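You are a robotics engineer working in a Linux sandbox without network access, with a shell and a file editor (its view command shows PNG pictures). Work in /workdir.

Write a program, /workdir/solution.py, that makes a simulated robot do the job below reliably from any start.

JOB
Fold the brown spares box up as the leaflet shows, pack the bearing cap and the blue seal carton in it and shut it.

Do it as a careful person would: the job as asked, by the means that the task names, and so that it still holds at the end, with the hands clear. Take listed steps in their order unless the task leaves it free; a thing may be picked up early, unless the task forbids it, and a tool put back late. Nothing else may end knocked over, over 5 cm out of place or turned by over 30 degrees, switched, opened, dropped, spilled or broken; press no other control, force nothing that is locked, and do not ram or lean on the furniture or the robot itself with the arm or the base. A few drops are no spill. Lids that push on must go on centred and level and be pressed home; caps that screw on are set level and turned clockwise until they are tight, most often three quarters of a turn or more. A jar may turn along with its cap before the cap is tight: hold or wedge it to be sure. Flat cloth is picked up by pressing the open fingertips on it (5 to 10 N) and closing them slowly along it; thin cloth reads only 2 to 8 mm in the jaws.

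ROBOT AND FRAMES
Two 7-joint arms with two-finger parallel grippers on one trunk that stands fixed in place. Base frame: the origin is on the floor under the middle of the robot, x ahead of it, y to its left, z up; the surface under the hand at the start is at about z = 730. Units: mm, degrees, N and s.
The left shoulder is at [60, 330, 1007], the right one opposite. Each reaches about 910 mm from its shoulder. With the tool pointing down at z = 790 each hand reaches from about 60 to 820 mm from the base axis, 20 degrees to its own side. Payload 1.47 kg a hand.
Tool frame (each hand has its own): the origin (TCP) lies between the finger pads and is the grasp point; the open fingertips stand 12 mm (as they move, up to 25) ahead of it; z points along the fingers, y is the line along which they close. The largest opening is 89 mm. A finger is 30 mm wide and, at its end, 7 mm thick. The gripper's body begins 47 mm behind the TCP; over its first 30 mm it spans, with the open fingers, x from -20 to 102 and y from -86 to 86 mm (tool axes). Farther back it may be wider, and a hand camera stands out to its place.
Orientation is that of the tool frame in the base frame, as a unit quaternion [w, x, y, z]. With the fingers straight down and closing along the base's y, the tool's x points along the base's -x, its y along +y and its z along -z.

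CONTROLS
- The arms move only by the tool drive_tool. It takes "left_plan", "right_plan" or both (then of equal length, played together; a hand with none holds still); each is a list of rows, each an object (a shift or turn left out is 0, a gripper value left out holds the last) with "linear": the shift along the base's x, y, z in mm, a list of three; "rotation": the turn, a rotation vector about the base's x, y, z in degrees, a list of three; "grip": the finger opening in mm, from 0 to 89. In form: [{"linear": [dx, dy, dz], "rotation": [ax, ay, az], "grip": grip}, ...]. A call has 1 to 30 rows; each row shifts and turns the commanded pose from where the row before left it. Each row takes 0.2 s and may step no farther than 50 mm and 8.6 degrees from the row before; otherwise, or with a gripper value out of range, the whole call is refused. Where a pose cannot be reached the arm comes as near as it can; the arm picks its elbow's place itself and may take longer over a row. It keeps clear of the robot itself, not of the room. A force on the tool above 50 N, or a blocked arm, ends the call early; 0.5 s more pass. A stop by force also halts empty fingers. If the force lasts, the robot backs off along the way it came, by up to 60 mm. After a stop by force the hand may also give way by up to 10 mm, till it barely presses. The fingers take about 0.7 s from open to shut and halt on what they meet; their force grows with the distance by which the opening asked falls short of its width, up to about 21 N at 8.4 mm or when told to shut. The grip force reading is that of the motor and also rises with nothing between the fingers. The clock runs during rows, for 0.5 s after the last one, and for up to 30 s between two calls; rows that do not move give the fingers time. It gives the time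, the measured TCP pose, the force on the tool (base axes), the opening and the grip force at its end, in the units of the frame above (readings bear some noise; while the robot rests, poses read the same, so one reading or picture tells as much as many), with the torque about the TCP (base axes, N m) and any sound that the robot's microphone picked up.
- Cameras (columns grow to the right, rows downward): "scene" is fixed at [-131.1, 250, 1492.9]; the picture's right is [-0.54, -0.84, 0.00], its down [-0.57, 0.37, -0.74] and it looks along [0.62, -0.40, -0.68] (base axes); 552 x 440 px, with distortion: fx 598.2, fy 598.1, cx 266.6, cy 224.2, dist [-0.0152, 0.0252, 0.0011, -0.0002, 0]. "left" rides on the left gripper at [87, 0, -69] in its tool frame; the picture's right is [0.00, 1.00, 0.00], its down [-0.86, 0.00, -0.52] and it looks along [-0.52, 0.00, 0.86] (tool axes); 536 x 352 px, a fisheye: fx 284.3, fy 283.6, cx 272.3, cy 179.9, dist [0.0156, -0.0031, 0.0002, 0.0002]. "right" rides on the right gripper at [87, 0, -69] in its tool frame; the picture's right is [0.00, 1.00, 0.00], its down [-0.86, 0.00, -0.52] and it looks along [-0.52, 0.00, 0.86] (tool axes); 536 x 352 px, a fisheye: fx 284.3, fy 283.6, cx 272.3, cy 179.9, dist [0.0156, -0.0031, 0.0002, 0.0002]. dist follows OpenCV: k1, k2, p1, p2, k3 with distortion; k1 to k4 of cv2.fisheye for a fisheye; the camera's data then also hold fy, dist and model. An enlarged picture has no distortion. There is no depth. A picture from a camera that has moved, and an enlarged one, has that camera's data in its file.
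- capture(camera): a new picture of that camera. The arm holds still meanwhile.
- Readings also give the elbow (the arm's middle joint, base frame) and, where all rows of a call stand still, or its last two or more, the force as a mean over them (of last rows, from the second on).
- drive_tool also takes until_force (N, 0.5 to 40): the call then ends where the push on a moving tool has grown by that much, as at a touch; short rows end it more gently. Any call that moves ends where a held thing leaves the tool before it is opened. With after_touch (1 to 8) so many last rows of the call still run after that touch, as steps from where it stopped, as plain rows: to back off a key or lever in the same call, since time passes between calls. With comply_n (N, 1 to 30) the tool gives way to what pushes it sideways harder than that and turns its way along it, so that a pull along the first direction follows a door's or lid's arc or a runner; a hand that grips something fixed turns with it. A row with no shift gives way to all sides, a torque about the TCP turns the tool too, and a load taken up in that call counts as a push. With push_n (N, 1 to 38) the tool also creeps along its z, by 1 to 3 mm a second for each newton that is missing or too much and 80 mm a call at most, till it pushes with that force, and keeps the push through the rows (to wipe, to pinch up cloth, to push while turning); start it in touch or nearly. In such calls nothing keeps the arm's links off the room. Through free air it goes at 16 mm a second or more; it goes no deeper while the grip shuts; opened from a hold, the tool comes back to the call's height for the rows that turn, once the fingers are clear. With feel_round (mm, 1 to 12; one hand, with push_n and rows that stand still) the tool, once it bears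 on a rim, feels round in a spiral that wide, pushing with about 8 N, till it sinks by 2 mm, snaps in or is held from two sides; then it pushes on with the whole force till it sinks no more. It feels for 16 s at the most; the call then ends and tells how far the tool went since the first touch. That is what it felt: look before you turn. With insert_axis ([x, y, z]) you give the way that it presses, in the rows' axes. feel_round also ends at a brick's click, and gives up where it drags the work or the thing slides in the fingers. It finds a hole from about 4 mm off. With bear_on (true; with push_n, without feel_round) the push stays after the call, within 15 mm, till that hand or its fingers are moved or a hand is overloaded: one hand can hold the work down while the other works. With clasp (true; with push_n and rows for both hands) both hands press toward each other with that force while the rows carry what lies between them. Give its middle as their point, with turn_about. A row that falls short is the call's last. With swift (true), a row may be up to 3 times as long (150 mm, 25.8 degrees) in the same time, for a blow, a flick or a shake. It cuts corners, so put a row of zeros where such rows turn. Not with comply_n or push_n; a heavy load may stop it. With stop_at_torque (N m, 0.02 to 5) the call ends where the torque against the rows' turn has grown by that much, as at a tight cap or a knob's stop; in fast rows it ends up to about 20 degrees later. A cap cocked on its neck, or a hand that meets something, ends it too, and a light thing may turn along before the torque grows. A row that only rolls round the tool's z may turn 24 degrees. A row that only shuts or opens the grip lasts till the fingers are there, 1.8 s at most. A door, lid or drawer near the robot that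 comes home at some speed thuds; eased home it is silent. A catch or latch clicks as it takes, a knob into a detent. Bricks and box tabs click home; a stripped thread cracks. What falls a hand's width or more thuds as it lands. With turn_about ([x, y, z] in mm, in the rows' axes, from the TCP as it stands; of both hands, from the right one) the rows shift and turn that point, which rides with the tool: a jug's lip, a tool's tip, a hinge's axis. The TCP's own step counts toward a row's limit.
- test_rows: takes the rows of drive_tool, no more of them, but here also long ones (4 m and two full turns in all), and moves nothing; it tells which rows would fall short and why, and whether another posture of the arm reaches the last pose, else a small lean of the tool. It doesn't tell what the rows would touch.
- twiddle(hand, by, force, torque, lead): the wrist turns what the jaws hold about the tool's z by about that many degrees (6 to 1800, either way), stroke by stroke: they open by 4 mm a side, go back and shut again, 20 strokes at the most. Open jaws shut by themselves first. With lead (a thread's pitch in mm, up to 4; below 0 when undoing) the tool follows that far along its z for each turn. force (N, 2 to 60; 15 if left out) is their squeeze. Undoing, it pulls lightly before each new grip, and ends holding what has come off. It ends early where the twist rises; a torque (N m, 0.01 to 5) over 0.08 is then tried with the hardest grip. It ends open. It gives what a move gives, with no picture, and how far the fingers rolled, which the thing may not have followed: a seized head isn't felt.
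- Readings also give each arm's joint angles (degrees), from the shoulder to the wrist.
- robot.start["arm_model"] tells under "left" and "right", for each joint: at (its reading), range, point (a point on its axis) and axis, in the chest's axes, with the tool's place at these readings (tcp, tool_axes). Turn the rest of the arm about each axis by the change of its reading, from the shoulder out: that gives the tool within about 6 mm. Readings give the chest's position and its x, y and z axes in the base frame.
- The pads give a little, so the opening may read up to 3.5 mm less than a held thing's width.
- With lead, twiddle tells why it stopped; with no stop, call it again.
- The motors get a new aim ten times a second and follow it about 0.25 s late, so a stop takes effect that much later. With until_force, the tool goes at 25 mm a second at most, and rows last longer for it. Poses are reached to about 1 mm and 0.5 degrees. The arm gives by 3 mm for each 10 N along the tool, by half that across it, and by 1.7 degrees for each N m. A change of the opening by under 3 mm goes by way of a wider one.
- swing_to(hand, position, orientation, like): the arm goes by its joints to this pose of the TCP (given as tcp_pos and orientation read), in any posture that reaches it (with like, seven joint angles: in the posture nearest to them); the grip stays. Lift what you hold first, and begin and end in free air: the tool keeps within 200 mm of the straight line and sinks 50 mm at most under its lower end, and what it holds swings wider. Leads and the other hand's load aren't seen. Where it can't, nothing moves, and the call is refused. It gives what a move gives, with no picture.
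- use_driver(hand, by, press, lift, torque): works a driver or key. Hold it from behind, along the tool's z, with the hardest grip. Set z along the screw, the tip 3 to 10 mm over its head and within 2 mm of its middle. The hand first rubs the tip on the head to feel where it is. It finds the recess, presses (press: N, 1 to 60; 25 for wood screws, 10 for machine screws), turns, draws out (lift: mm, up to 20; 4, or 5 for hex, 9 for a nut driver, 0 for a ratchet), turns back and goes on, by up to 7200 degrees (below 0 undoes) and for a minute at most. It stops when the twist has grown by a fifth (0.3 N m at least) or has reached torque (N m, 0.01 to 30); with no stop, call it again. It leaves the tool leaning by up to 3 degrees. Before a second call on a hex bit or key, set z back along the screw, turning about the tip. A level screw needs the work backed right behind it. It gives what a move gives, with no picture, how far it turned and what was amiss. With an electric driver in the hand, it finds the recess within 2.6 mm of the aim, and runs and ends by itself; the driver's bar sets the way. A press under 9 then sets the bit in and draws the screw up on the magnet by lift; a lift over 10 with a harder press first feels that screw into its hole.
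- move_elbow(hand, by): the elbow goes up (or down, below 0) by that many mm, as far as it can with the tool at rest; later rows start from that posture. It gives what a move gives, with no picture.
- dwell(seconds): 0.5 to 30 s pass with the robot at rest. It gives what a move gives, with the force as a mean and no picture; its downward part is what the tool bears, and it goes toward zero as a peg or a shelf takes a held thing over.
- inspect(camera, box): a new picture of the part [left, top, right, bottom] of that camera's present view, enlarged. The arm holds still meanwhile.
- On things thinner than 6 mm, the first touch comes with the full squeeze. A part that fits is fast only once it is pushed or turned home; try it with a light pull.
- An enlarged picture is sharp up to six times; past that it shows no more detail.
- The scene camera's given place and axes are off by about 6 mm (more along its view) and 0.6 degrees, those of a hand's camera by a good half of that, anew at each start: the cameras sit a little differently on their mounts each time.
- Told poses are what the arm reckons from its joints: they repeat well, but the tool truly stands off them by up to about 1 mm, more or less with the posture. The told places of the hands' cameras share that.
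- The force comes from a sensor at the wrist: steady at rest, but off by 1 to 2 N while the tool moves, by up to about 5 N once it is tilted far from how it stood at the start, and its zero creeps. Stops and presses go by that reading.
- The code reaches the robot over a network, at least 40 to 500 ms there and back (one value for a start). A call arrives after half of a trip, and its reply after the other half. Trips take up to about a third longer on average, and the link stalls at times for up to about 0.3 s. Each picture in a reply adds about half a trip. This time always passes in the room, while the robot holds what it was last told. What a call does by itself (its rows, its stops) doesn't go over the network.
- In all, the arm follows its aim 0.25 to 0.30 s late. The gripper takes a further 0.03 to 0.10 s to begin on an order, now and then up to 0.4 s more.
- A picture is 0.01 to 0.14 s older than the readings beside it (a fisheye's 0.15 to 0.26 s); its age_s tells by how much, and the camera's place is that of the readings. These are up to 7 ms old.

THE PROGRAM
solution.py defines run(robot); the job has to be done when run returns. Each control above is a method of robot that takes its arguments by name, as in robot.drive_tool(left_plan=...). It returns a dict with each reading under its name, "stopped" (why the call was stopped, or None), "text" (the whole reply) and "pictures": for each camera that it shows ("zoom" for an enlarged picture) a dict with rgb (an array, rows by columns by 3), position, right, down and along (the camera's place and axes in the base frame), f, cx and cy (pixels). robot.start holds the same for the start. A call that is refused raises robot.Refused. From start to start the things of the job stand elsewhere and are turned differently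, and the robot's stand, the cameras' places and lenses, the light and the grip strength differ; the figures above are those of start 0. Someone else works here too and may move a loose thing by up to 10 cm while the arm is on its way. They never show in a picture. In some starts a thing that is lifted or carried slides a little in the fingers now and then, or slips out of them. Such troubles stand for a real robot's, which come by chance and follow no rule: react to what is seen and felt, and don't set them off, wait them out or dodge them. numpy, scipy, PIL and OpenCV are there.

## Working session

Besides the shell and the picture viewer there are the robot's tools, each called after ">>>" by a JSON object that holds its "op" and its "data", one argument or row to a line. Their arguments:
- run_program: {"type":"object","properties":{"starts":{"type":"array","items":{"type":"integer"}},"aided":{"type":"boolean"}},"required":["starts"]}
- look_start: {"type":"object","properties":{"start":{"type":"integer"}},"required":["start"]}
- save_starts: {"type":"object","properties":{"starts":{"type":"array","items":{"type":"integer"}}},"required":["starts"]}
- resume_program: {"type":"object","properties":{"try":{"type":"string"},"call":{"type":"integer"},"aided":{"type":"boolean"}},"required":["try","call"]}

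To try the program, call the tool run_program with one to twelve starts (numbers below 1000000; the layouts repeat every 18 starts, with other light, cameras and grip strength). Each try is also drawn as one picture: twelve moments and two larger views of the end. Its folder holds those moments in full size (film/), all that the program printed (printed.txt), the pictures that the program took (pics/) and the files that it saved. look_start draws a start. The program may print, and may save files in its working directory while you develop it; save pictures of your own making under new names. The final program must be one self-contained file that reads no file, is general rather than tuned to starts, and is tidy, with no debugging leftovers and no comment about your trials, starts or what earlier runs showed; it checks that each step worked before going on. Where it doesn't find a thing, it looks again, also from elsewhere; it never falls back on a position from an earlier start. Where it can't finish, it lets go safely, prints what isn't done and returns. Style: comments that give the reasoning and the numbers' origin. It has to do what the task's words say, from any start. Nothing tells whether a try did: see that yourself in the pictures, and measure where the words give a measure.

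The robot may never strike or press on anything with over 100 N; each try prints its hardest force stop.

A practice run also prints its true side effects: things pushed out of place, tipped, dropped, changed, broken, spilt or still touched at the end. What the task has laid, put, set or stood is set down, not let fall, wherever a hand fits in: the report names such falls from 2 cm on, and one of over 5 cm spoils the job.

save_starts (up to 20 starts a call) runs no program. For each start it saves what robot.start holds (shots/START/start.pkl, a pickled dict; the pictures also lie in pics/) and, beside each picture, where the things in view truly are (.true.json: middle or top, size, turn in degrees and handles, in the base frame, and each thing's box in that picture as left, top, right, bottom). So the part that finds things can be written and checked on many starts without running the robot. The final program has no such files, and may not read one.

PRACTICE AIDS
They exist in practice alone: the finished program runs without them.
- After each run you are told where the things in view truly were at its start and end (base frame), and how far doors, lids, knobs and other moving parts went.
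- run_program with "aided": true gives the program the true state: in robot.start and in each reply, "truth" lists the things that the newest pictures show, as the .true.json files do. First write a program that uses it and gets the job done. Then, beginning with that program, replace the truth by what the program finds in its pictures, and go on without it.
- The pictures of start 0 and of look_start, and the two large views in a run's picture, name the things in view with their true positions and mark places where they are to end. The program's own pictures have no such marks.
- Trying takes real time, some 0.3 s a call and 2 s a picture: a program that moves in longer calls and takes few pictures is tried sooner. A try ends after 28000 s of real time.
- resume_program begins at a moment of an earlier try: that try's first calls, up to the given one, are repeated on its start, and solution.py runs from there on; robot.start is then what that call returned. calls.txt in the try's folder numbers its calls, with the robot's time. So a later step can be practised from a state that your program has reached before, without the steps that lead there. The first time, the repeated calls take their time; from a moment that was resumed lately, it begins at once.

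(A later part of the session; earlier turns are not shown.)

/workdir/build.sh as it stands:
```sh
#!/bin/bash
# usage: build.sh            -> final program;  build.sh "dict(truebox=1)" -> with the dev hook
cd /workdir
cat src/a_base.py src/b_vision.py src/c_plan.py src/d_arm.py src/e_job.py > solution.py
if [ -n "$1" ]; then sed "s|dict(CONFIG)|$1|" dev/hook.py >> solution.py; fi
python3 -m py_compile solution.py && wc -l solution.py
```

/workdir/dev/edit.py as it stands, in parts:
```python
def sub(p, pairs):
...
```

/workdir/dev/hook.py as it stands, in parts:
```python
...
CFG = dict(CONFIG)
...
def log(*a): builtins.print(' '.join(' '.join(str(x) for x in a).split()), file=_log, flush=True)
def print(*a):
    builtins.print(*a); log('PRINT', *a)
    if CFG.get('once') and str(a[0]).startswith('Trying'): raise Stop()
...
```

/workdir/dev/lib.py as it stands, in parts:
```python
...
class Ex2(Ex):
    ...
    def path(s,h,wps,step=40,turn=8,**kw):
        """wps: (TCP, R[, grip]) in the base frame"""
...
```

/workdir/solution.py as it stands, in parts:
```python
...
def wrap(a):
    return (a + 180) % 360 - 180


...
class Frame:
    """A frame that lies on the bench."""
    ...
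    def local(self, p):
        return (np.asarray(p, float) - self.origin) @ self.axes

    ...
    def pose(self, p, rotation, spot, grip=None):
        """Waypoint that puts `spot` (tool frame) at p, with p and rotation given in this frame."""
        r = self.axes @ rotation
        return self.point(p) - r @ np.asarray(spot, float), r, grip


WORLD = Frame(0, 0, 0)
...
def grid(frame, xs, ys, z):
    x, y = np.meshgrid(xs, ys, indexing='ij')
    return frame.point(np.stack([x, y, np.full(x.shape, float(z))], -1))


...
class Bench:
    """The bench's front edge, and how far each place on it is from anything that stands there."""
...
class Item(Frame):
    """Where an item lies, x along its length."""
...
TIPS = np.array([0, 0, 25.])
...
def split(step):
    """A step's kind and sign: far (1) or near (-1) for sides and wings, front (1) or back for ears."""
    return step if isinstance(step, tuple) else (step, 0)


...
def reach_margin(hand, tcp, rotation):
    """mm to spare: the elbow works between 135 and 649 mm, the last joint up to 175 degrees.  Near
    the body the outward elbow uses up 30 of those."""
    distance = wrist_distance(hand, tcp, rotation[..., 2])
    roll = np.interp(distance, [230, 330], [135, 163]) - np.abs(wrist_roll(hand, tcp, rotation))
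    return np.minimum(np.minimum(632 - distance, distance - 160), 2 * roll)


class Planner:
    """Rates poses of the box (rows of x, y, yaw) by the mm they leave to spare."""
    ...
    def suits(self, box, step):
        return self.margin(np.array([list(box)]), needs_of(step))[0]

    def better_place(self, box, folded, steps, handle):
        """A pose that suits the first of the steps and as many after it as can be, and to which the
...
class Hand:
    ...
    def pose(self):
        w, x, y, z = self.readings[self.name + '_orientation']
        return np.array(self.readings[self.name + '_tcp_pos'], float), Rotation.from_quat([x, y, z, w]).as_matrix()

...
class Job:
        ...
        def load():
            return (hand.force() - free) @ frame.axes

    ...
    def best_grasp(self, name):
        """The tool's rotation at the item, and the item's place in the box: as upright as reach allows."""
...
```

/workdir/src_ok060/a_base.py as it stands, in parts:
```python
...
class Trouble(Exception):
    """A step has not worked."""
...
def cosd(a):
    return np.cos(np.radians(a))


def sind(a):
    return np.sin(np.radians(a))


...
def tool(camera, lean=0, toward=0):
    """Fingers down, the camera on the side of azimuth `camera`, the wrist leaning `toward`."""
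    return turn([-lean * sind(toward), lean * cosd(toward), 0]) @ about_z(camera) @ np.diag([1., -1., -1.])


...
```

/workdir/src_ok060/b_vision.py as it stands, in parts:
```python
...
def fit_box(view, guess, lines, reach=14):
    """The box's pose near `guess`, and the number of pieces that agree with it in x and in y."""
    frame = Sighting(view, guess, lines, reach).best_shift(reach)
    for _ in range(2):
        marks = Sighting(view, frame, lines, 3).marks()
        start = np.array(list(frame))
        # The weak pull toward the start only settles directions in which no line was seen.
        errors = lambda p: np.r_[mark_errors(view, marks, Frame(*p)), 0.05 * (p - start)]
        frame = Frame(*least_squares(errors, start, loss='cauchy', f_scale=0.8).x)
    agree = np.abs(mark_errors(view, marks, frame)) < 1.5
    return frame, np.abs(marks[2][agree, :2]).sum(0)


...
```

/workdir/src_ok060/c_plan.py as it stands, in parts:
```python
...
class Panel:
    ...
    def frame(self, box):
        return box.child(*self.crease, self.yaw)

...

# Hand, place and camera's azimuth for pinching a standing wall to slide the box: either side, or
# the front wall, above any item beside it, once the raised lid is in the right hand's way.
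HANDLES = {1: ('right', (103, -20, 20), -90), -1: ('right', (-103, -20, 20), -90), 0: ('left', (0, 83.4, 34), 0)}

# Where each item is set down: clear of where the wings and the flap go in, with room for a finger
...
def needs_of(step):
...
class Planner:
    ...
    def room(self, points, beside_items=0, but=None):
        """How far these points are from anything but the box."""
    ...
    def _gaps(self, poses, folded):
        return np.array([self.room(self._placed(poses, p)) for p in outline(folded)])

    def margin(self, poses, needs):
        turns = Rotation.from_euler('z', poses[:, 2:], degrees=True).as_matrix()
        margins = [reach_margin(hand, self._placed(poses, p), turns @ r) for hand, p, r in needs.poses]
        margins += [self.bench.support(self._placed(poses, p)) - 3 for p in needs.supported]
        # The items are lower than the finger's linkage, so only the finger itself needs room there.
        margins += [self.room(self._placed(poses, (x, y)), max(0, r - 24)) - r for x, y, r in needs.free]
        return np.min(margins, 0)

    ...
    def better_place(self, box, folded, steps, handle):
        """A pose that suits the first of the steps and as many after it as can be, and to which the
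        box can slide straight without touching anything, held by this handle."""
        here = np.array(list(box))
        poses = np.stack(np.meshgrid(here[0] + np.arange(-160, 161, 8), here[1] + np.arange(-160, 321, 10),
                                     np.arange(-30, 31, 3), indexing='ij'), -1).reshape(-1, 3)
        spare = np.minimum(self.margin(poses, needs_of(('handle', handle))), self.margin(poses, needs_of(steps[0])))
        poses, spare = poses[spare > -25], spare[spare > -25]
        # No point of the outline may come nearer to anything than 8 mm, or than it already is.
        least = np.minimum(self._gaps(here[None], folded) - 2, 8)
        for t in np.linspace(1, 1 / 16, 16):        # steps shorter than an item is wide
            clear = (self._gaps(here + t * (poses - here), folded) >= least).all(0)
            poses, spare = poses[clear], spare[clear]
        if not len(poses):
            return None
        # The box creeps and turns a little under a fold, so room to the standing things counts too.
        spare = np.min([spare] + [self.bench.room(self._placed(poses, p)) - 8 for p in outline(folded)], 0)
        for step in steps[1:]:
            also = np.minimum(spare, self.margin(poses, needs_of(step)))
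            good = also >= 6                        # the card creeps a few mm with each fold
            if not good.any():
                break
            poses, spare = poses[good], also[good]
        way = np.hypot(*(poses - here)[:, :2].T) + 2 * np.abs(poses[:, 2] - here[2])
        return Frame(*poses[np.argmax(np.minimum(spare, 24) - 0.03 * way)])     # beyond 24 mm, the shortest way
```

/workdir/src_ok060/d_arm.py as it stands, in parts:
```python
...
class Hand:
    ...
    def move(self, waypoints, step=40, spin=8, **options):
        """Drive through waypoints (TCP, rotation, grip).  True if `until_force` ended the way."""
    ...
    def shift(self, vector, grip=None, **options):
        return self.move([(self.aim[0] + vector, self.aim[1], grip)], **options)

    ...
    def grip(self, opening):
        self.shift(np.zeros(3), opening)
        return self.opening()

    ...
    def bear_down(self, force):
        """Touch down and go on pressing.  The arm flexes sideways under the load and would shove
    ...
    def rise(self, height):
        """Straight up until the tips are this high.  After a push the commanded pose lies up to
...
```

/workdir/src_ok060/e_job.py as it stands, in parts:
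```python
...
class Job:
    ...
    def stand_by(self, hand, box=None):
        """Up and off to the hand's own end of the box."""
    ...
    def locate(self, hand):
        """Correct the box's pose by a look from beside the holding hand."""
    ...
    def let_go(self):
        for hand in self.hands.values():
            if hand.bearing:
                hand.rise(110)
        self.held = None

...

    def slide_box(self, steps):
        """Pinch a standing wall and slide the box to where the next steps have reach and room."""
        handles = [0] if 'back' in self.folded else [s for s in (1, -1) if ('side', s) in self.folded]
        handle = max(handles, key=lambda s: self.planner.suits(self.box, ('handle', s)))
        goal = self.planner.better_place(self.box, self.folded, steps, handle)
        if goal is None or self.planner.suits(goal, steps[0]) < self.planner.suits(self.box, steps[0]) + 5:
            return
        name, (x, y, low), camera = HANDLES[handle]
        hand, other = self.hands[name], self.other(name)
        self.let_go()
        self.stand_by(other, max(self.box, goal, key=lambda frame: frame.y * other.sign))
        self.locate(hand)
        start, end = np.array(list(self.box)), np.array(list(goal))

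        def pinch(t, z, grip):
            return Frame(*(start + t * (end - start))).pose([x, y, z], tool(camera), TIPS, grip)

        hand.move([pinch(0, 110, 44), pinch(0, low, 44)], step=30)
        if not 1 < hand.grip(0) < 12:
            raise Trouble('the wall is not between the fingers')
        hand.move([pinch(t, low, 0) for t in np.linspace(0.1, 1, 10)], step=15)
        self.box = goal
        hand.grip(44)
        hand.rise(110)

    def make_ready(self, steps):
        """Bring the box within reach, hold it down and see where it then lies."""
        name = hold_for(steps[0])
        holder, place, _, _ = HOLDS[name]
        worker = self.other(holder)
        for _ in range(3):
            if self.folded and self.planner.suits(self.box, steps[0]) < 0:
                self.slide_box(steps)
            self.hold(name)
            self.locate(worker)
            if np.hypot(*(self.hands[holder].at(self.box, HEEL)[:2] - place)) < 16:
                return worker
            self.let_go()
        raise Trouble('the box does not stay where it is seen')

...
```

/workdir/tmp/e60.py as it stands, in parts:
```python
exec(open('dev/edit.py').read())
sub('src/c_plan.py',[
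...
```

View /workdir/tmp/miss.png

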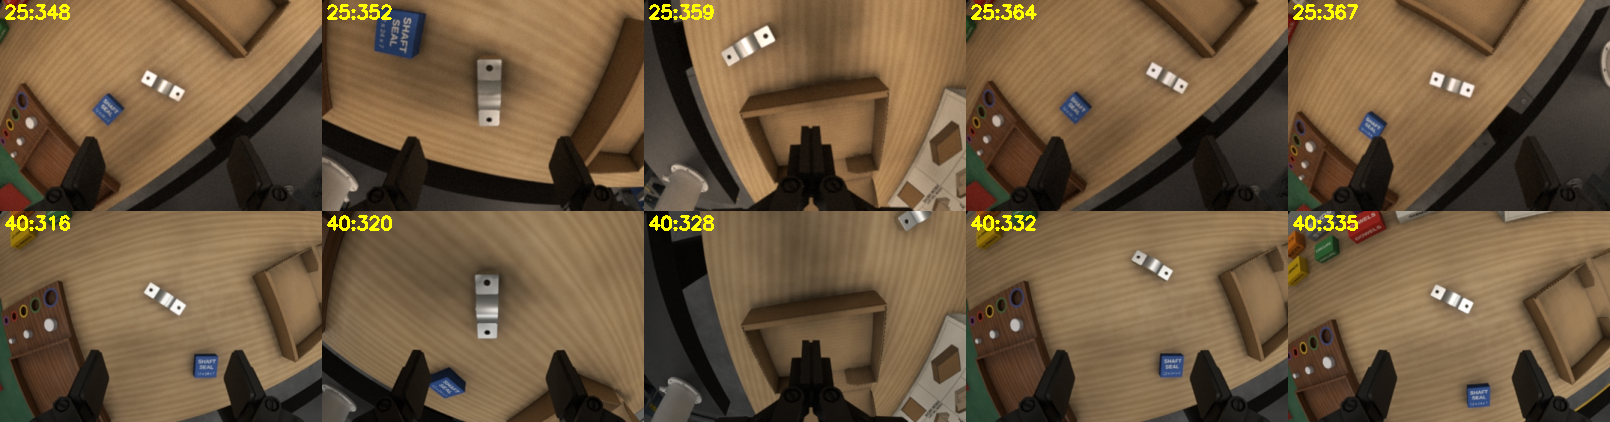

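```bash
cd /workdir; awk '{printf "%s:%s%s ", $1,int($2),substr($4,1,2)}' runs/061_start38/calls.txt | cut -c1-3900; echo; grep "=====" runs/059_start20/log.txt | cut -c1-100
```

```text
1:5dr 2:10sw 3:11dr 4:12dw 5:12ca 6:13dr 7:14dw 8:14ca 9:16dr 10:17dw 11:17ca 12:18dr 13:19dw 14:19ca 15:34dr 16:37dr 17:38dw 18:38ca 19:41dr 20:42dw 21:42ca 22:44dr 23:47dr 24:48dw 25:48ca 26:51dr 27:52dw 28:52ca 29:56dr 30:58dr 31:59dr 32:62dr 33:63dr 34:65dr 35:67dr 36:69dr 37:71dr 38:72dw 39:72ca 40:75sw 41:76dr 42:78dr 43:79dr 44:80dr 45:82dr 46:84dr 47:84dr 48:89dr 49:93dr 50:95dw 51:96dr 52:97dw 53:105dw 54:107dr 55:108dr 56:111dr 57:112dr 58:113dr 59:114dr 60:116dr 61:118dr 62:120dr 63:121dw 64:121ca 65:124dr 66:126dr 67:129dr 68:130dr 69:132dr 70:132dr 71:135dr 72:138dr 73:139dr 74:141dr 75:143dr 76:145dr 77:147dr 78:150dr 79:151dw 80:151ca 81:153sw 82:154dr 83:156dr 84:157dr 85:158dr 86:160dr 87:162dr 88:163dr 89:168dr 90:172dr 91:174dw 92:175dr 93:176dw 94:184dw 95:187dr 96:188dr 97:190dr 98:191dw 99:191ca 100:194dr 101:197dr 102:198dr 103:200dr 104:201dr 105:204dr 106:205dr 107:207dr 108:209dr 109:211dr 110:213dr 111:215dr 112:217dr 113:218dw 114:218ca 115:221dr 116:226dr 117:228dw 118:231dr 119:233dr 120:234dr 121:237dr 122:241dr 123:244dw 124:247dr 125:249dr 126:250dr 127:252dr 128:253dr 129:254dr 130:255dr 131:257dr 132:258dr 133:260sw 134:262dr 135:264dr 136:265dw 137:265ca 138:268dr 139:269dr 140:272dr 141:273dr 142:274dr 143:275dr 144:277dr 145:279dr 146:281dr 147:283dr 148:284dr 149:286dr 150:288dr 151:289dw 152:289ca 153:292dr 154:296dr 155:298dw 156:301dr 157:304dr 158:305dr 159:308dr 160:312dr 161:314dw 162:317dr 163:319dr 164:320dr 165:322dr 166:323dr 167:324dr 168:326dr 169:328dr 170:330sw 171:333dr 172:334dw 173:334ca 174:337dr 175:338dr 176:341dr 177:342dr 178:344dr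 179:345dr 180:346dr 181:348dr 182:350dr 183:352dr 184:353dr 185:355dr 186:357dr 187:358dw 188:358ca 189:360dr 190:362dr 191:363dr 192:367dr 193:369dr 194:370dr 195:373sw 196:374dr 197:376dr 198:378dr 199:379dr 200:380dr 201:382dr 202:383dr 203:389dr 204:392dr 205:394dr 206:395dr 207:399dr 208:400dr 209:403dr 210:404dr 211:406dw 212:407dr 213:409dr 214:413dr 215:414dr 216:416dr 217:418dr 218:419dr 219:420dr 220:421dr 221:422dr 222:423dr 223:424dr 224:426dr 225:428dw 226:429dr 227:430dr 228:431dr 229:433dr 230:433dr 231:437dr 232:441dr 233:442dr 234:444dr 235:446dr 236:448dr 237:450dr 238:451dr 239:452dw 240:453ca 241:455sw 242:456dr 243:458dr 244:460dr 245:461dr 246:462dr 247:464dr 248:465dr 249:469dr 250:473dr 251:475dw 252:476dw 253:478dr 254:480dr 255:482dr 256:483dw 257:484ca 258:485sw 259:487dr 260:488dr 261:490dr 262:491dr 263:493dr 264:495dr 265:495dr 266:500dr 267:504dr 268:506dw 269:509dw 270:512dr 271:513dr 272:514dr 273:516dr 274:517dr 275:518dr 276:521dr 277:522dr 278:524sw 279:525dr 280:527dw 281:527ca 282:529dr 283:531dr 284:533dr 285:534dr 286:536dr 287:537dr 288:539dr 289:542dr 290:544dr 291:546dr 292:548dr 293:550dr 294:552dr 295:553dr 296:555dr 297:556dr 298:557dw 299:558ca 300:559sw 301:561dr 302:562dr 303:564dr 304:565dr 305:567dr 306:568dr 307:569dr 308:574dr 309:578dr 310:580dw 311:582dw 312:585dr 313:586dr 314:588dr 315:589dr 316:590dr 317:591dr 318:594dr 319:596dr 320:597dw 321:597ca 322:601dr 323:602dr 324:605dr 325:607dr 326:608dr 327:609dr 328:612dr 329:614dr 330:616dr 331:618dr 332:620dr 333:621dr 334:623dr 335:625dr 336:626dw 337:626ca 338:630dr 339:632dr 340:636dr 341:637dr 342:641dr 343:642dr 344:644dr 345:647dr 346:652dr 347:655dr 348:656dr 349:657dr 350:658dr 351:660dr 352:663dr 353:664dr 354:665dw 355:665ca 356:667dr 357:668dw 358:669ca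 359:671sw 360:673dr 361:674dw 362:674ca 363:676sw 364:677dw 365:677ca 366:680sw 367:681dr 368:682dw 369:682ca 370:683dr 371:687dr 372:688dr 373:689dr 374:692dr 375:692dr 376:699dr 377:700dr 378:702dr 379:703dr 380:704dr 381:706sw 382:708dr 383:709dw 384:709ca 385:713dr 386:714dw 387:714ca 388:716dr 389:717dw 390:717ca 391:720sw 392:721dr 393:722dw 394:723ca 395:725sw 396:726dr 397:727dw 398:727ca 399:728dr 400:732dr 401:734dr 402:735dr 403:737dr 404:738dr 405:745dr 406:746dr 4

===== ('make_ready', ('side', -1), 9) call 30 [ 634.5 -262.7 5.5]
===== ('make_ready', ('side', 1), -73) call 53 [ 637.2 -264.9 5.3] Rs=90 RF=-27 RB=-27
===== ('make_ready', ('ears', -1), 61) call 94 [ 549.1 -258.7 -0.4] Ls=94 Rs=90 LF=-38 RF=-27 LB=-38
===== ('make_ready', ('ears', 1), -109) call 107 [ 545.9 -258.2 -1.6] Ls=84 Rs=87 LF=-38 RF=-27 LB=8
===== ('make_ready', 'front', -18) call 140 [ 504.9 -267.5 29.5] Ls=85 Rs=87 LF=90 RF=88 LB=88 RB=87
===== ('make_ready', 'flap', -63) call 201 [ 530.4 -187. 29.9] Ls=91 Rs=90 LF=90 RF=90 LB=88 RB=87 f
===== ('make_ready', ('wing', 1), 14) call 239 [ 502.6 -140.3 -3.1] Ls=91 Rs=90 LF=90 RF=90 LB=88 RB
===== ('make_ready', ('wing', -1), -41) call 256 [ 502.6 -140.4 -3.1] Ls=91 Rs=90 LF=90 RF=90 LB=88 
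===== ('make_ready', 'back', -18) call 293 [ 507.1 -153.5 5.8] Ls=91 Rs=90 LF=90 RF=90 LB=88 RB=87 f
===== ('pack_all', (), ()) call 332 [ 509.2 -193.6 2.9] Ls=91 Rs=90 LF=90 RF=90 LB=88 RB=87 fw=90 wt
===== ('shut_lid', (), ()) call 385 [ 507.9 -192.3 3.4] Ls=91 Rs=90 LF=90 RF=90 LB=88 RB=87 fw=90 wt
```

```bash
cd /workdir; cp solution.py tmp/final61.py; cat >> solution.py <<'E'

def run(robot):
    s = robot.start
    print({k: v for k, v in s.items() if k not in ('pictures', 'truth', 'arm_model', 'text')})
    print([(t['name'][16:], t.get('now')) for t in s.get('truth') or [] if 'ear' in t['name'] or 'side' in t['name']])
    robot.capture(camera='scene'); robot.capture(camera='right')
E
```

```text
(no output)
```

>>> {"op": "resume_program", "data": {
  "try": "061_start38",
  "call": 101,
  "aided": true
}}

```text
start 38: the program ran to its end; ended at 197 s after 2 calls; force stops 0; side effects: spares box is still touched; spares box right back ear is still touched; picture: runs/062_start38/film.png
truly, at the start (base frame, mm): brown spares box middle [635.0, -262.0, 731.0], turned -174.0 degrees; bearing cap middle [608.0, -2.0, 742.0], turned 86.0 degrees; brown spares box inside top [635.0, -264.0, 733.0], turned -174.0 degrees; blue seal carton middle [569.0, 83.0, 741.0], turned -101.0 degrees; brown spares box right side middle [509.0, -275.0, 731.0], turned to 0.0 degrees (shut 90.0, open 0.0); brown spares box right front ear middle [498.0, -163.0, 731.0], turned to -0.0 degrees (shut 90.0, open 0.0); brown spares box inner wall middle [619.0, -94.0, 731.0], turned to -0.0 degrees (shut 90.0, open 0.0); brown spares box right back ear middle [520.0, -386.0, 731.0], turned to 0.0 degrees (shut 90.0, open 0.0); brown spares box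 wall top middle [622.0, -122.0, 731.0], turned to -0.0 degrees (shut 90.0, open 0.0); brown spares box front wall middle [624.0, -151.0, 731.0], turned to -0.0 degrees (shut 90.0, open 0.0); brown spares box right lid wing middle [540.0, -495.0, 731.0], turned to 0.0 degrees (shut 90.0, open 0.0); brown spares box back wall middle [646.0, -374.0, 731.0], turned to -0.0 degrees (shut 90.0, open 0.0); brown spares box left front ear middle [751.0, -138.0, 731.0], turned to -0.0 degrees (shut 90.0, open 0.0); gauge caddy middle [590.0, 345.0, 748.0], turned -90.0 degrees; brown spares box lid middle [656.0, -481.0, 731.0], turned to 0.0 degrees (shut 90.0, open 0.0)
truly, at the end (base frame, mm): brown spares box middle [539.0, -266.0, 731.0], turned -177.0 degrees; bearing cap middle [608.0, -2.0, 742.0], turned 86.0 degrees; brown spares box inside top [539.0, -267.0, 733.0], turned -177.0 degrees; blue seal carton middle [569.0, 83.0, 741.0], turned -101.0 degrees; brown spares box right back ear middle [451.0, -327.0, 757.0], turned to 156.8 degrees (shut 90.0, open 0.0); brown spares box right side middle [437.0, -271.0, 757.0], turned to 87.3 degrees (shut 90.0, open 0.0); brown spares box front wall middle [534.0, -153.0, 732.0], turned to 0.1 degrees (shut 90.0, open 0.0); brown spares box wall top middle [533.0, -125.0, 732.0], turned to -0.0 degrees (shut 90.0, open 0.0); brown spares box back wall middle [545.0, -378.0, 731.0], turned to 0.0 degrees (shut 90.0, open 0.0); brown spares box left side middle [639.0, -261.0, 757.0], turned to 92.8 degrees (shut 90.0, open 0.0); brown spares box inner wall middle [531.0, -96.0, 732.0], turned to -0.0 degrees (shut 90.0, open 0.0); brown spares box left front ear middle [651.0, -153.0, 758.0], turned to -34.7 degrees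 (shut 90.0, open 0.0); brown spares box right front ear middle [416.0, -163.0, 756.0], turned to -31.9 degrees (shut 90.0, open 0.0); brown spares box right lid wing middle [433.0, -494.0, 732.0], turned to 0.1 degrees (shut 90.0, open 0.0); brown spares box lid middle [550.0, -485.0, 731.0], turned to -0.0 degrees (shut 90.0, open 0.0); brown spares box left back ear middle [661.0, -367.0, 758.0], turned to -34.6 degrees (shut 90.0, open 0.0)
truly, parts that move: brown spares box right side turns from 90 (shut) to 0 (open) degrees: 0 at the start, 0 to 155 on the way, 87.3 at the end; brown spares box right front ear turns from 90 (shut) to 0 (open) degrees: -0 at the start, -59.4 to -0 on the way, -31.9 at the end; brown spares box inner wall turns from 90 (shut) to 0 (open) degrees: -0 at the start, -0 to -0 on the way, -0 at the end; brown spares box right back ear turns from 90 (shut) to 0 (open) degrees: 0 at the start, -59.4 to 156.8 on the way, 156.8 at the end; brown spares box wall top turns from 90 (shut) to 0 (open) degrees: -0 at the start, -0 to -0 on the way, -0 at the end; brown spares box front wall turns from 90 (shut) to 0 (open) degrees: -0 at the start, -0 to 0.1 on the way, 0.1 at the end; brown spares box right lid wing turns from 90 (shut) to 0 (open) degrees: 0 at the start, 0 to 0.1 on the way, 0.1 at the end; brown spares box back wall turns from 90 (shut) to 0 (open) degrees: -0 at the start, -0 to 0.1 on the way, 0 at the end
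{'stopped': None, 'clock': 196.9, 'left_tcp_pos': [536.7, -214.3, 758.9], 'left_orientation': [0.208, 0.673, 0.705, -0.085], 'left_force': [-0.9, 0.5, 28.1], 'left_still pressing with': 28, 'left_ft_torque': [0.11, -0.02, 0.0], 'left_gripper_width': 0.0, 'left_grasp_force': 22.2, 'left_joint angles': [31.7, 53.8, 19.4, 85.1, -14.1, 19.3, 145.2], 'left_elbow': [276.9, 174.9, 1139.9], 'right_tcp_pos': [470.3, -325.2, 768.3], 'right_orientation': [0.002, 0.853, -0.522, 0.002], 'right_force': [0.5, -0.4, 0.1], 'right_ft_torque': [0.07, -0.04, -0.01], 'right_gripper_width': 0.0, 'right_grasp_force': 18.7, 'right_joint angles': [-63.4, 25.4, 61.2, 138.9, -41.1, 35.4, 93.6], 'right_elbow': [167.9, -442.0, 1261.1], "right joints allow a turn about the tool's z of": [100.0, -290.0], 'chest position': [-0.6, 0.1, 1007.0], 'chest axes': [[1.0, 0.0, 0.0005], [0.0, 1.0, -0.0002], [-0.0005, 0.0002, 1.0]]}
[('', None), (' inside', None), (' right back ear', 156.8), (' right side', 87.6), (' left side', 92.8), (' left front ear', -34.7), (' right front ear', -31.9), (' left back ear', -34.6)]
```

```bash
cd /workdir; ./build.sh; cmp solution.py tmp/final61.py && echo same; python3 - <<'E'
import glob,json,pickle,re,numpy as np
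T={}
def add(l,ts):
    for t in ts: T.setdefault(l,{}).setdefault(t['name'],t)
for d in glob.glob('shots/*'):
    for f in glob.glob(d+'/**/*.true.json',recursive=True):
        j=json.load(open(f)); add(int(d.split('/')[-1])%18, j if isinstance(j,list) else j.get('things',[]))
for f in sorted(glob.glob('runs/0[456]*/state_*.pkl'),key=lambda f:int(f.split('_')[-1][:-4])):
    l=int(re.search(r'start(\d+)',f)[1])%18; s=pickle.load(open(f,'rb'))
    add(l,[t for k,t in s['truth'].items() if 'box' not in t['name']])
pickle.dump(T,open('tmp/layouts.pkl','wb'))
for l in sorted(T):
    t=T[l]; c=t.get('gauge caddy',{}).get('centre',[np.nan]*3)
    f=lambda n:(f"{t[n]['centre'][0]:.0f},{t[n]['centre'][1]:.0f},{t[n]['yaw']:.0f}" if n in t else '-')
    print(l,'caddy',c[:2],'box',f('brown spares box'),'cap',f('bearing cap'),'ctn',f('blue seal carton'),'leaf',f('leaflet'))
print({n:(t['centre'],t['size']) for n,t in T[6].items() if 'box' not in n})
E
```

```text
1492 solution.py
same
0 caddy [490.0, 395.0] box 436,-212,-169 cap 547,160,86 ctn 483,58,143 leaf 799,-433,-84
1 caddy [590.0, 495.0] box 540,-25,174 cap 662,188,14 ctn 652,337,-46 leaf 881,-326,-94
2 caddy [590.0, 345.0] box 635,-262,-174 cap 608,-2,86 ctn 569,83,-101 leaf 958,-407,-93
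3 caddy [490.0, 445.0] box 455,-123,-163 cap 527,169,110 ctn 343,176,-13 leaf 798,-281,-104
4 caddy [nan, nan] box 442,-197,-167 cap 553,180,-140 ctn 403,141,-109 leaf 834,-260,-88
5 caddy [nan, nan] box 462,-151,173 cap 540,170,-7 ctn 665,44,-91 leaf 838,-283,-79
6 caddy [390.0, 395.0] box 417,-201,154 cap 450,87,171 ctn 295,138,-139 leaf 706,-405,-104
7 caddy [441.0, 395.0] box 475,-197,136 cap 375,50,-161 ctn 414,161,-178 leaf 764,-306,-93
8 caddy [491.0, 345.0] box 497,-330,166 cap 537,137,-169 ctn 450,-36,121 leaf -
9 caddy [491.0, 445.0] box 441,-4,171 cap 689,107,-1 ctn 508,283,109 leaf 847,-321,-89
10 caddy [490.0, 445.0] box 487,-113,-170 cap 611,147,136 ctn 368,161,124 leaf 771,-393,-91
11 caddy [440.0, 545.0] box 407,-27,-163 cap 320,314,-68 ctn 435,273,122 leaf 748,-125,-94
12 caddy [nan, nan] box 567,-110,164 cap 501,120,4 ctn 395,47,103 leaf 818,-347,-92
13 caddy [541.0, 445.0] box 508,-164,-171 cap 677,141,-42 ctn 515,129,132 leaf 904,-282,-83
14 caddy [490.0, 445.0] box 493,-146,175 cap 739,85,129 ctn 572,98,-179 leaf 842,-268,-80
15 caddy [490.0, 445.0] box 495,-163,148 cap 672,158,31 ctn 544,105,155 leaf 789,-263,-95
16 caddy [540.0, 545.0] box 520,-34,175 cap 403,305,-150 ctn 596,217,127 leaf 810,-203,-93
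17 caddy [440.0, 345.0] box 382,-170,-163 cap 592,-7,80 ctn 376,94,24 leaf 747,-314,-83
{'bearing cap': ([450.0, 87.0, 742.0], [80.0, 24.0, 24.0]), 'blue seal carton': ([295.0, 138.0, 741.0], [45.0, 45.0, 22.0]), 'leaflet': ([706.0, -405.0, 863.0], [420.0, 193.0, 265.0]), 'gauge caddy': ([390.0, 395.0, 748.0], [220.0, 345.0, 36.0]), 'green stock carton': ([738.0, 260.0, 745.0], [60.0, 45.0, 30.0]), 'red stock carton': ([738.0, 140.0, 750.0], [80.0, 50.0, 40.0]), 'white stock carton': ([738.0, 20.0, 742.0], [90.0, 55.0, 25.0])}
```

```bash
cd /workdir; cat > dev/t16.py <<'E'
import sys,pickle; sys.path.insert(0,'/workdir')
from solution import *
from multiprocessing import Pool
T=pickle.load(open('/workdir/tmp/layouts.pkl','rb')); R=pickle.load(open('/workdir/shots/0/start.pkl','rb'))
CAD={4:(490,445),5:(490,445),12:(540,445)}
def scene(l,off):
    t=T[l]; c=np.array(CAD.get(l) or t['gauge caddy']['centre'][:2]); d=np.array([490,445])+off-c
    F=lambda n,a=0:(*(np.array(t[n]['centre'][:2])+d),wrap(t[n]['yaw']+a))
    leaf=Frame(*F('leaflet')) if 'leaflet' in t else Frame(863+d[0],-428+d[1],-87)
    cx,cy=c+d; b=Bench.__new__(Bench); b.edge=np.array([cx-210.,0]); P=grid(WORLD,b.XS,b.YS,0); q=np.abs(leaf.local(P))
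    taken=((q[...,0]<210)&(q[...,1]<96))|((abs(P[...,0]-cx)<172)&(abs(P[...,1]-cy)<110))|((P[...,0]>cx+320)&(P[...,1]>cy-425))|(P[...,1]<cy-1085)|(P[...,0]>cx+470)
    b.distance=ndimage.distance_transform_edt(~taken)*b.STEP
    items={'bearing cap':Item(*F('bearing cap'),(80,24,24)),'seal carton':Item(*F('blue seal carton'),(45,45,22))}
    return Planner(b,items),Frame(*F('brown spares box',180))
def chain(a):
    l,off=a; P,box=scene(l,np.array(off)); b0=np.round(list(box)).astype(int)
    first=max((1,-1),key=lambda s:P.suits(box,('side',s)))
    steps=[('side',first),('side',-first),('ears',-1),('ears',1),'front','flap',('wing',1),('wing',-1),'back']; ms=[]
    for k,s in enumerate(steps):
        folded=steps[:k]
        for _ in range(1):
            if folded and P.suits(box,s)<0:
                h=max([x for x in (1,-1) if ('side',x) in folded],key=lambda x:P.suits(box,('handle',x)))
                g=P.better_place(box,folded,steps[k:],h)
                if g is not None and P.suits(g,s)>=P.suits(box,s)+5: box=g
        ms.append(round(P.suits(box,s)))
    class Rb: start=R
    j=Job(Rb); j.box,j.items,j.planner=box,P.items,P; im=[]
    for n,it in P.items.items():
        r,pl=j.best_grasp(n); im.append(round(min(reach_margin('left',*f.pose([0,0,z],r,TIPS)[:2]) for f in (it,pl) for z in (8,80))))
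    return l,off,b0.tolist(),ms,im
if __name__=='__main__':
    A=[(l,(x,y)) for l in T for x in range(-100,101,50) for y in range(-100,101,50)]
    A=[a for a in A if (lambda b:380<=b.x<=640 and -335<=b.y<=0)(scene(a[0],np.array(a[1]))[1])]
    A=[A[i] for i in np.random.default_rng(0).permutation(len(A))[:140]]
    out=Pool(4).map(chain,A); pickle.dump(out,open('/workdir/tmp/mc.pkl','wb'))
    m=np.array([min(o[3]+o[4]) for o in out]); print(len(out),[(t,int((m<t).sum())) for t in (0,-10,-20,-40)])
    for o in sorted(out,key=lambda o:min(o[3]+o[4])):
        if min(o[3]+o[4])<-12: print(*o)
E
nproc; time OMP_NUM_THREADS=1 python3 dev/t16.py
```

```text
2
140 [(0, 19), (-10, 14), (-20, 10), (-40, 2)]
12 (0, -100) [517, -210, -16] [8, 24, 23, -82, 27, 16, 16, 9, 9] [77, 30]
7 (100, -50) [624, -197, -44] [-47, 9, 9, 15, 11, 17, 17, 17, 17] [82, 54]
14 (100, -100) [593, -246, -5] [36, 25, 59, 18, 19, 15, 15, 15, 16] [-36, 7]
15 (100, -100) [595, -263, -32] [-31, 24, 24, 13, 13, 14, 14, 14, 26] [6, 13]
7 (-50, -100) [474, -247, -44] [42, 13, 17, -25, 34, 25, 25, 23, 26] [89, 67]
12 (-50, 0) [467, -110, -16] [-24, 12, 21, 15, 35, 61, 33, 25, 27] [105, 81]
7 (100, 0) [624, -147, -44] [-23, 16, 16, 29, 16, 27, 24, 23, 36] [90, 51]
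12 (-100, 0) [417, -110, -16] [-21, -8, 18, 13, 38, 19, 45, 8, 24] [76, 66]
12 (-50, 50) [467, -60, -16] [-21, 15, 14, 16, 50, 47, 42, 23, 30] [94, 72]
12 (-100, 50) [417, -60, -16] [-21, -7, 19, 18, 43, 29, 33, 8, 18] [76, 62]
12 (-50, -50) [467, -160, -16] [-19, 24, 24, 9, 50, 15, 15, 24, 25] [90, 66]
12 (-50, -100) [467, -210, -16] [-18, 12, 14, 19, 18, 24, 24, 17, 18] [84, 52]
14 (100, -50) [593, -196, -5] [44, 19, 23, 15, 23, 22, 22, 18, 22] [-17, 29]
12 (-50, 100) [467, -10, -16] [-15, 21, 31, 28, 59, 45, 36, 23, 27] [122, 62]
real	1m47.922s
user	3m25.885s
sys	0m1.537s
```

```bash
cd /workdir; grep -h "=====" runs/05[2-9]*/log.txt runs/060*/log.txt | grep "call \(2[0-9]\|3[0-9]\) " | sed 's/.*side.,//; s/call.*\[/[/' | paste -sd' ' | cut -c1-1200
cat > tmp/e63.py <<'E'
exec(open('dev/edit.py').read())
sub('src/c_plan.py',[
("""# Hand, place and camera's azimuth for pinching a standing wall to slide the box: either side, or
# the front wall, above any item beside it, once the raised lid is in the right hand's way.
HANDLES = {1: ('right', (103, -20, 20), -90), -1: ('right', (-103, -20, 20), -90), 0: ('left', (0, 83.4, 34), 0)}
""","""# Hand, place and camera's azimuth for sliding the box.  It is pinched by either side, or by the
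# front wall, above any item beside it, once the raised lid is in the right hand's way.  The flat
# blank is pressed at its centre of weight, where a drag does not turn it.
HANDLES = {1: ('right', (103, -20, 20), -90), -1: ('right', (-103, -20, 20), -90),
           'front': ('left', (0, 83.4, 34), 0), 'flat': ('right', (0, -66, 10), -45)}
"""),
("""        poses = np.stack(np.meshgrid(here[0] + np.arange(-160, 161, 8), here[1] + np.arange(-160, 321, 10),
                                     np.arange(-30, 31, 3), indexing='ij'), -1).reshape(-1, 3)
""","""        yaws = [box.yaw] if handle == 'flat' else np.arange(-30, 31, 3)
        poses = np.stack(np.meshgrid(here[0] + np.arange(-160, 161, 8), here[1] + np.arange(-160, 321, 10),
                                     yaws, indexing='ij'), -1).reshape(-1, 3)
"""),
("""        return Frame(*poses[np.argmax(np.minimum(spare, 24) - 0.03 * way)])     # beyond 24 mm, the shortest way
""","""        return Frame(*poses[np.argmax(np.minimum(spare, 24) - 0.03 * way)])     # beyond 24 mm, the shortest way

    def slide(self, box, folded, steps):
        \"\"\"The handle and the goal of a slide that makes the first of the steps easier, or None.\"\"\"
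        handles = ['front'] if 'back' in folded else [s for s in (1, -1) if ('side', s) in folded] or ['flat']
        handle = max(handles, key=lambda s: self.suits(box, ('handle', s)))
        goal = self.better_place(box, folded, steps, handle)
        if goal is not None and self.suits(goal, steps[0]) > self.suits(box, steps[0]) + 5:
            return handle, goal
"""),
])
sub('src/e_job.py',[
(("    def slide_box(self, steps):\n","    def make_ready(self, steps):\n"),
'''    def slide_box(self, steps):
        """Slide the box to where the next steps have reach and room.  False if there is no such place."""
        plan = self.planner.slide(self.box, self.folded, steps)
        if plan is None:
            return False
        handle, goal = plan
        name, (x, y, low), camera = HANDLES[handle]
        hand, other = self.hands[name], self.other(name)
        self.let_go()
        self.stand_by(other, max(self.box, goal, key=lambda frame: frame.y * other.sign))
        self.locate(hand)
        start, end = np.array(list(self.box)), np.array(list(goal))

        def at(t, z, grip):
            return Frame(*(start + t * (end - start))).pose([x, y, z], tool(camera), TIPS, grip)

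        if handle == 'flat':                        # the fingertips grip the card better than the bench does
            hand.move([at(0, 110, 0), at(0, low, 0)], step=30)
            hand.bear_down(10)
            hand.aim = hand.pose()
            hand.shift(goal.origin - self.box.origin, step=8, push_n=10, insert_axis=[0, 0, -1])
        else:
            hand.move([at(0, 110, 44), at(0, low, 44)], step=30)
            if not 1 < hand.grip(0) < 12:
                raise Trouble('the wall is not between the fingers')
            hand.move([at(t, low, 0) for t in np.linspace(0.1, 1, 10)], step=15)
            hand.grip(44)
        self.box = goal
        hand.rise(110)
        if handle == 'flat':                        # it may have lagged behind
            self.locate(hand)
        return True

'''),
("""            if self.folded and self.planner.suits(self.box, steps[0]) < 0:
                self.slide_box(steps)
""","""            for _ in range(2):                      # a second slide may get round what stopped the first
                if self.planner.suits(self.box, steps[0]) >= 0 or not self.slide_box(steps):
                    break
"""),
])
sub('dev/t16.py',[(("        for _ in range(1):\n","        ms.append"),
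"""        for _ in range(2):
            p=P.suits(box,s)<0 and P.slide(box,folded,steps[k:])
            if not p: break
            box=p[1]
""")])
E
python3 tmp/e63.py; ./build.sh; python3 - <<'E'
# centre of area of the blank
parts=[(203*173,0),(2*51*166,0),(2*46*58,112),(2*46*58,-112),(203*108,141),(203*51,-112),(194*163,-219),(2*44*125,-222),(175*44,-322)]
print(sum(a*y for a,y in parts)/sum(a for a,y in parts))
E
OMP_NUM_THREADS=1 python3 dev/t16.py
```

```text
 1), 23) [ 435.2 -211.7 10.7]  1), 46) [ 507.9 -164. 8.6]  -1), 23) [519.5 -33.9 -4.8]  1), 47) [ 416.6 -200.2 -25.7]  1), 11) [406.4 -28.6 16.9]  1), 45) [ 493.4 -144.3 -4.8]  -1), 9) [ 634.7 -262. 5.5]  1), 32) [ 495.4 -328.6 -14.3]  1), 6) [539.5 -24.5 -5.7]  1), 40) [ 495.4 -163.7 -31.8]  1), 2) [ 381.6 -170.2 16.7]  -1), 9) [ 634.6 -262. 5.5]  1), 23) [ 455.3 -123.3 17.3]  1), 35) [ 474.6 -197.3 -43.6]  1), 31) [ 495.4 -328.7 -14.4]  1), 53) [440.4 -3.4 -9.1]  -1), 9) [ 634.5 -262.7 5.5]  1), 47) [ 416.8 -201.6 -25.7]  1), 29) [ 496.2 -330.6 -14.4]  -1), 44) [ 488.2 -112.9 10.3]  1), 23) [ 455.1 -122.4 17.1]  1), 10) [406.1 -27.1 16.9]  1), 2) [ 382.5 -169.5 16.8]  1), 46) [ 416.1 -200.5 -25.8]
1512 solution.py
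-68.22690301537276
140 [(0, 12), (-10, 8), (-20, 3), (-40, 1)]
12 (0, -100) [517, -210, -16] [8, 24, 23, -82, 27, 16, 16, 9, 9] [77, 30]
14 (100, -100) [593, -246, -5] [36, 25, 59, 18, 19, 15, 15, 15, 16] [-36, 7]
12 (-50, 50) [467, -60, -16] [-21, 15, 14, 16, 50, 47, 42, 23, 30] [94, 72]
12 (-50, -50) [467, -160, -16] [-19, 24, 24, 9, 50, 15, 15, 24, 25] [90, 66]
12 (-50, -100) [467, -210, -16] [-18, 12, 14, 19, 18, 24, 24, 17, 18] [84, 52]
14 (100, -50) [593, -196, -5] [44, 19, 23, 15, 23, 22, 22, 18, 22] [-17, 29]
3 (-50, -100) [405, -223, 17] [11, -16, 10, 12, 23, 7, 7, 7, 22] [104, 95]
12 (-50, 100) [467, -10, -16] [-15, 21, 31, 28, 59, 45, 36, 23, 27] [122, 62]
```

```bash
cd /workdir; cat >> dev/hook.py <<'E'
if CFG.get('drag'):
    _suits, _slide = Planner.suits, Planner.slide; DRAGGED = []
    def suits(self, box, step):
        return -5 if not DRAGGED and len(JOB[0].folded) == 0 and traceback.extract_stack()[-2].name == 'make_ready' else _suits(self, box, step)
    def slide(self, box, folded, steps):
        if DRAGGED: return _slide(self, box, folded, steps)
        DRAGGED.append(1); here = np.array(list(box))
        P = np.array([here + [r * cosd(a), r * sind(a), 0] for r in (90, 70, 50, 30) for a in range(0, 360, 20)])
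        least = np.minimum(self._gaps(here[None], []) - 2, 8)
        ok = np.all([(self._gaps(here + t * (P - here), []) >= least).all(0) for t in np.linspace(.1, 1, 10)], 0) & (self.margin(P, needs_of(steps[0])) > 5)
        log('FORCED DRAG', here, P[ok][0]); return 'flat', Frame(*P[ok][0])
    Planner.suits, Planner.slide = suits, slide
E
./build.sh "dict(drag=1,stop=('ears',-1))"
```

```text
1646 solution.py
```

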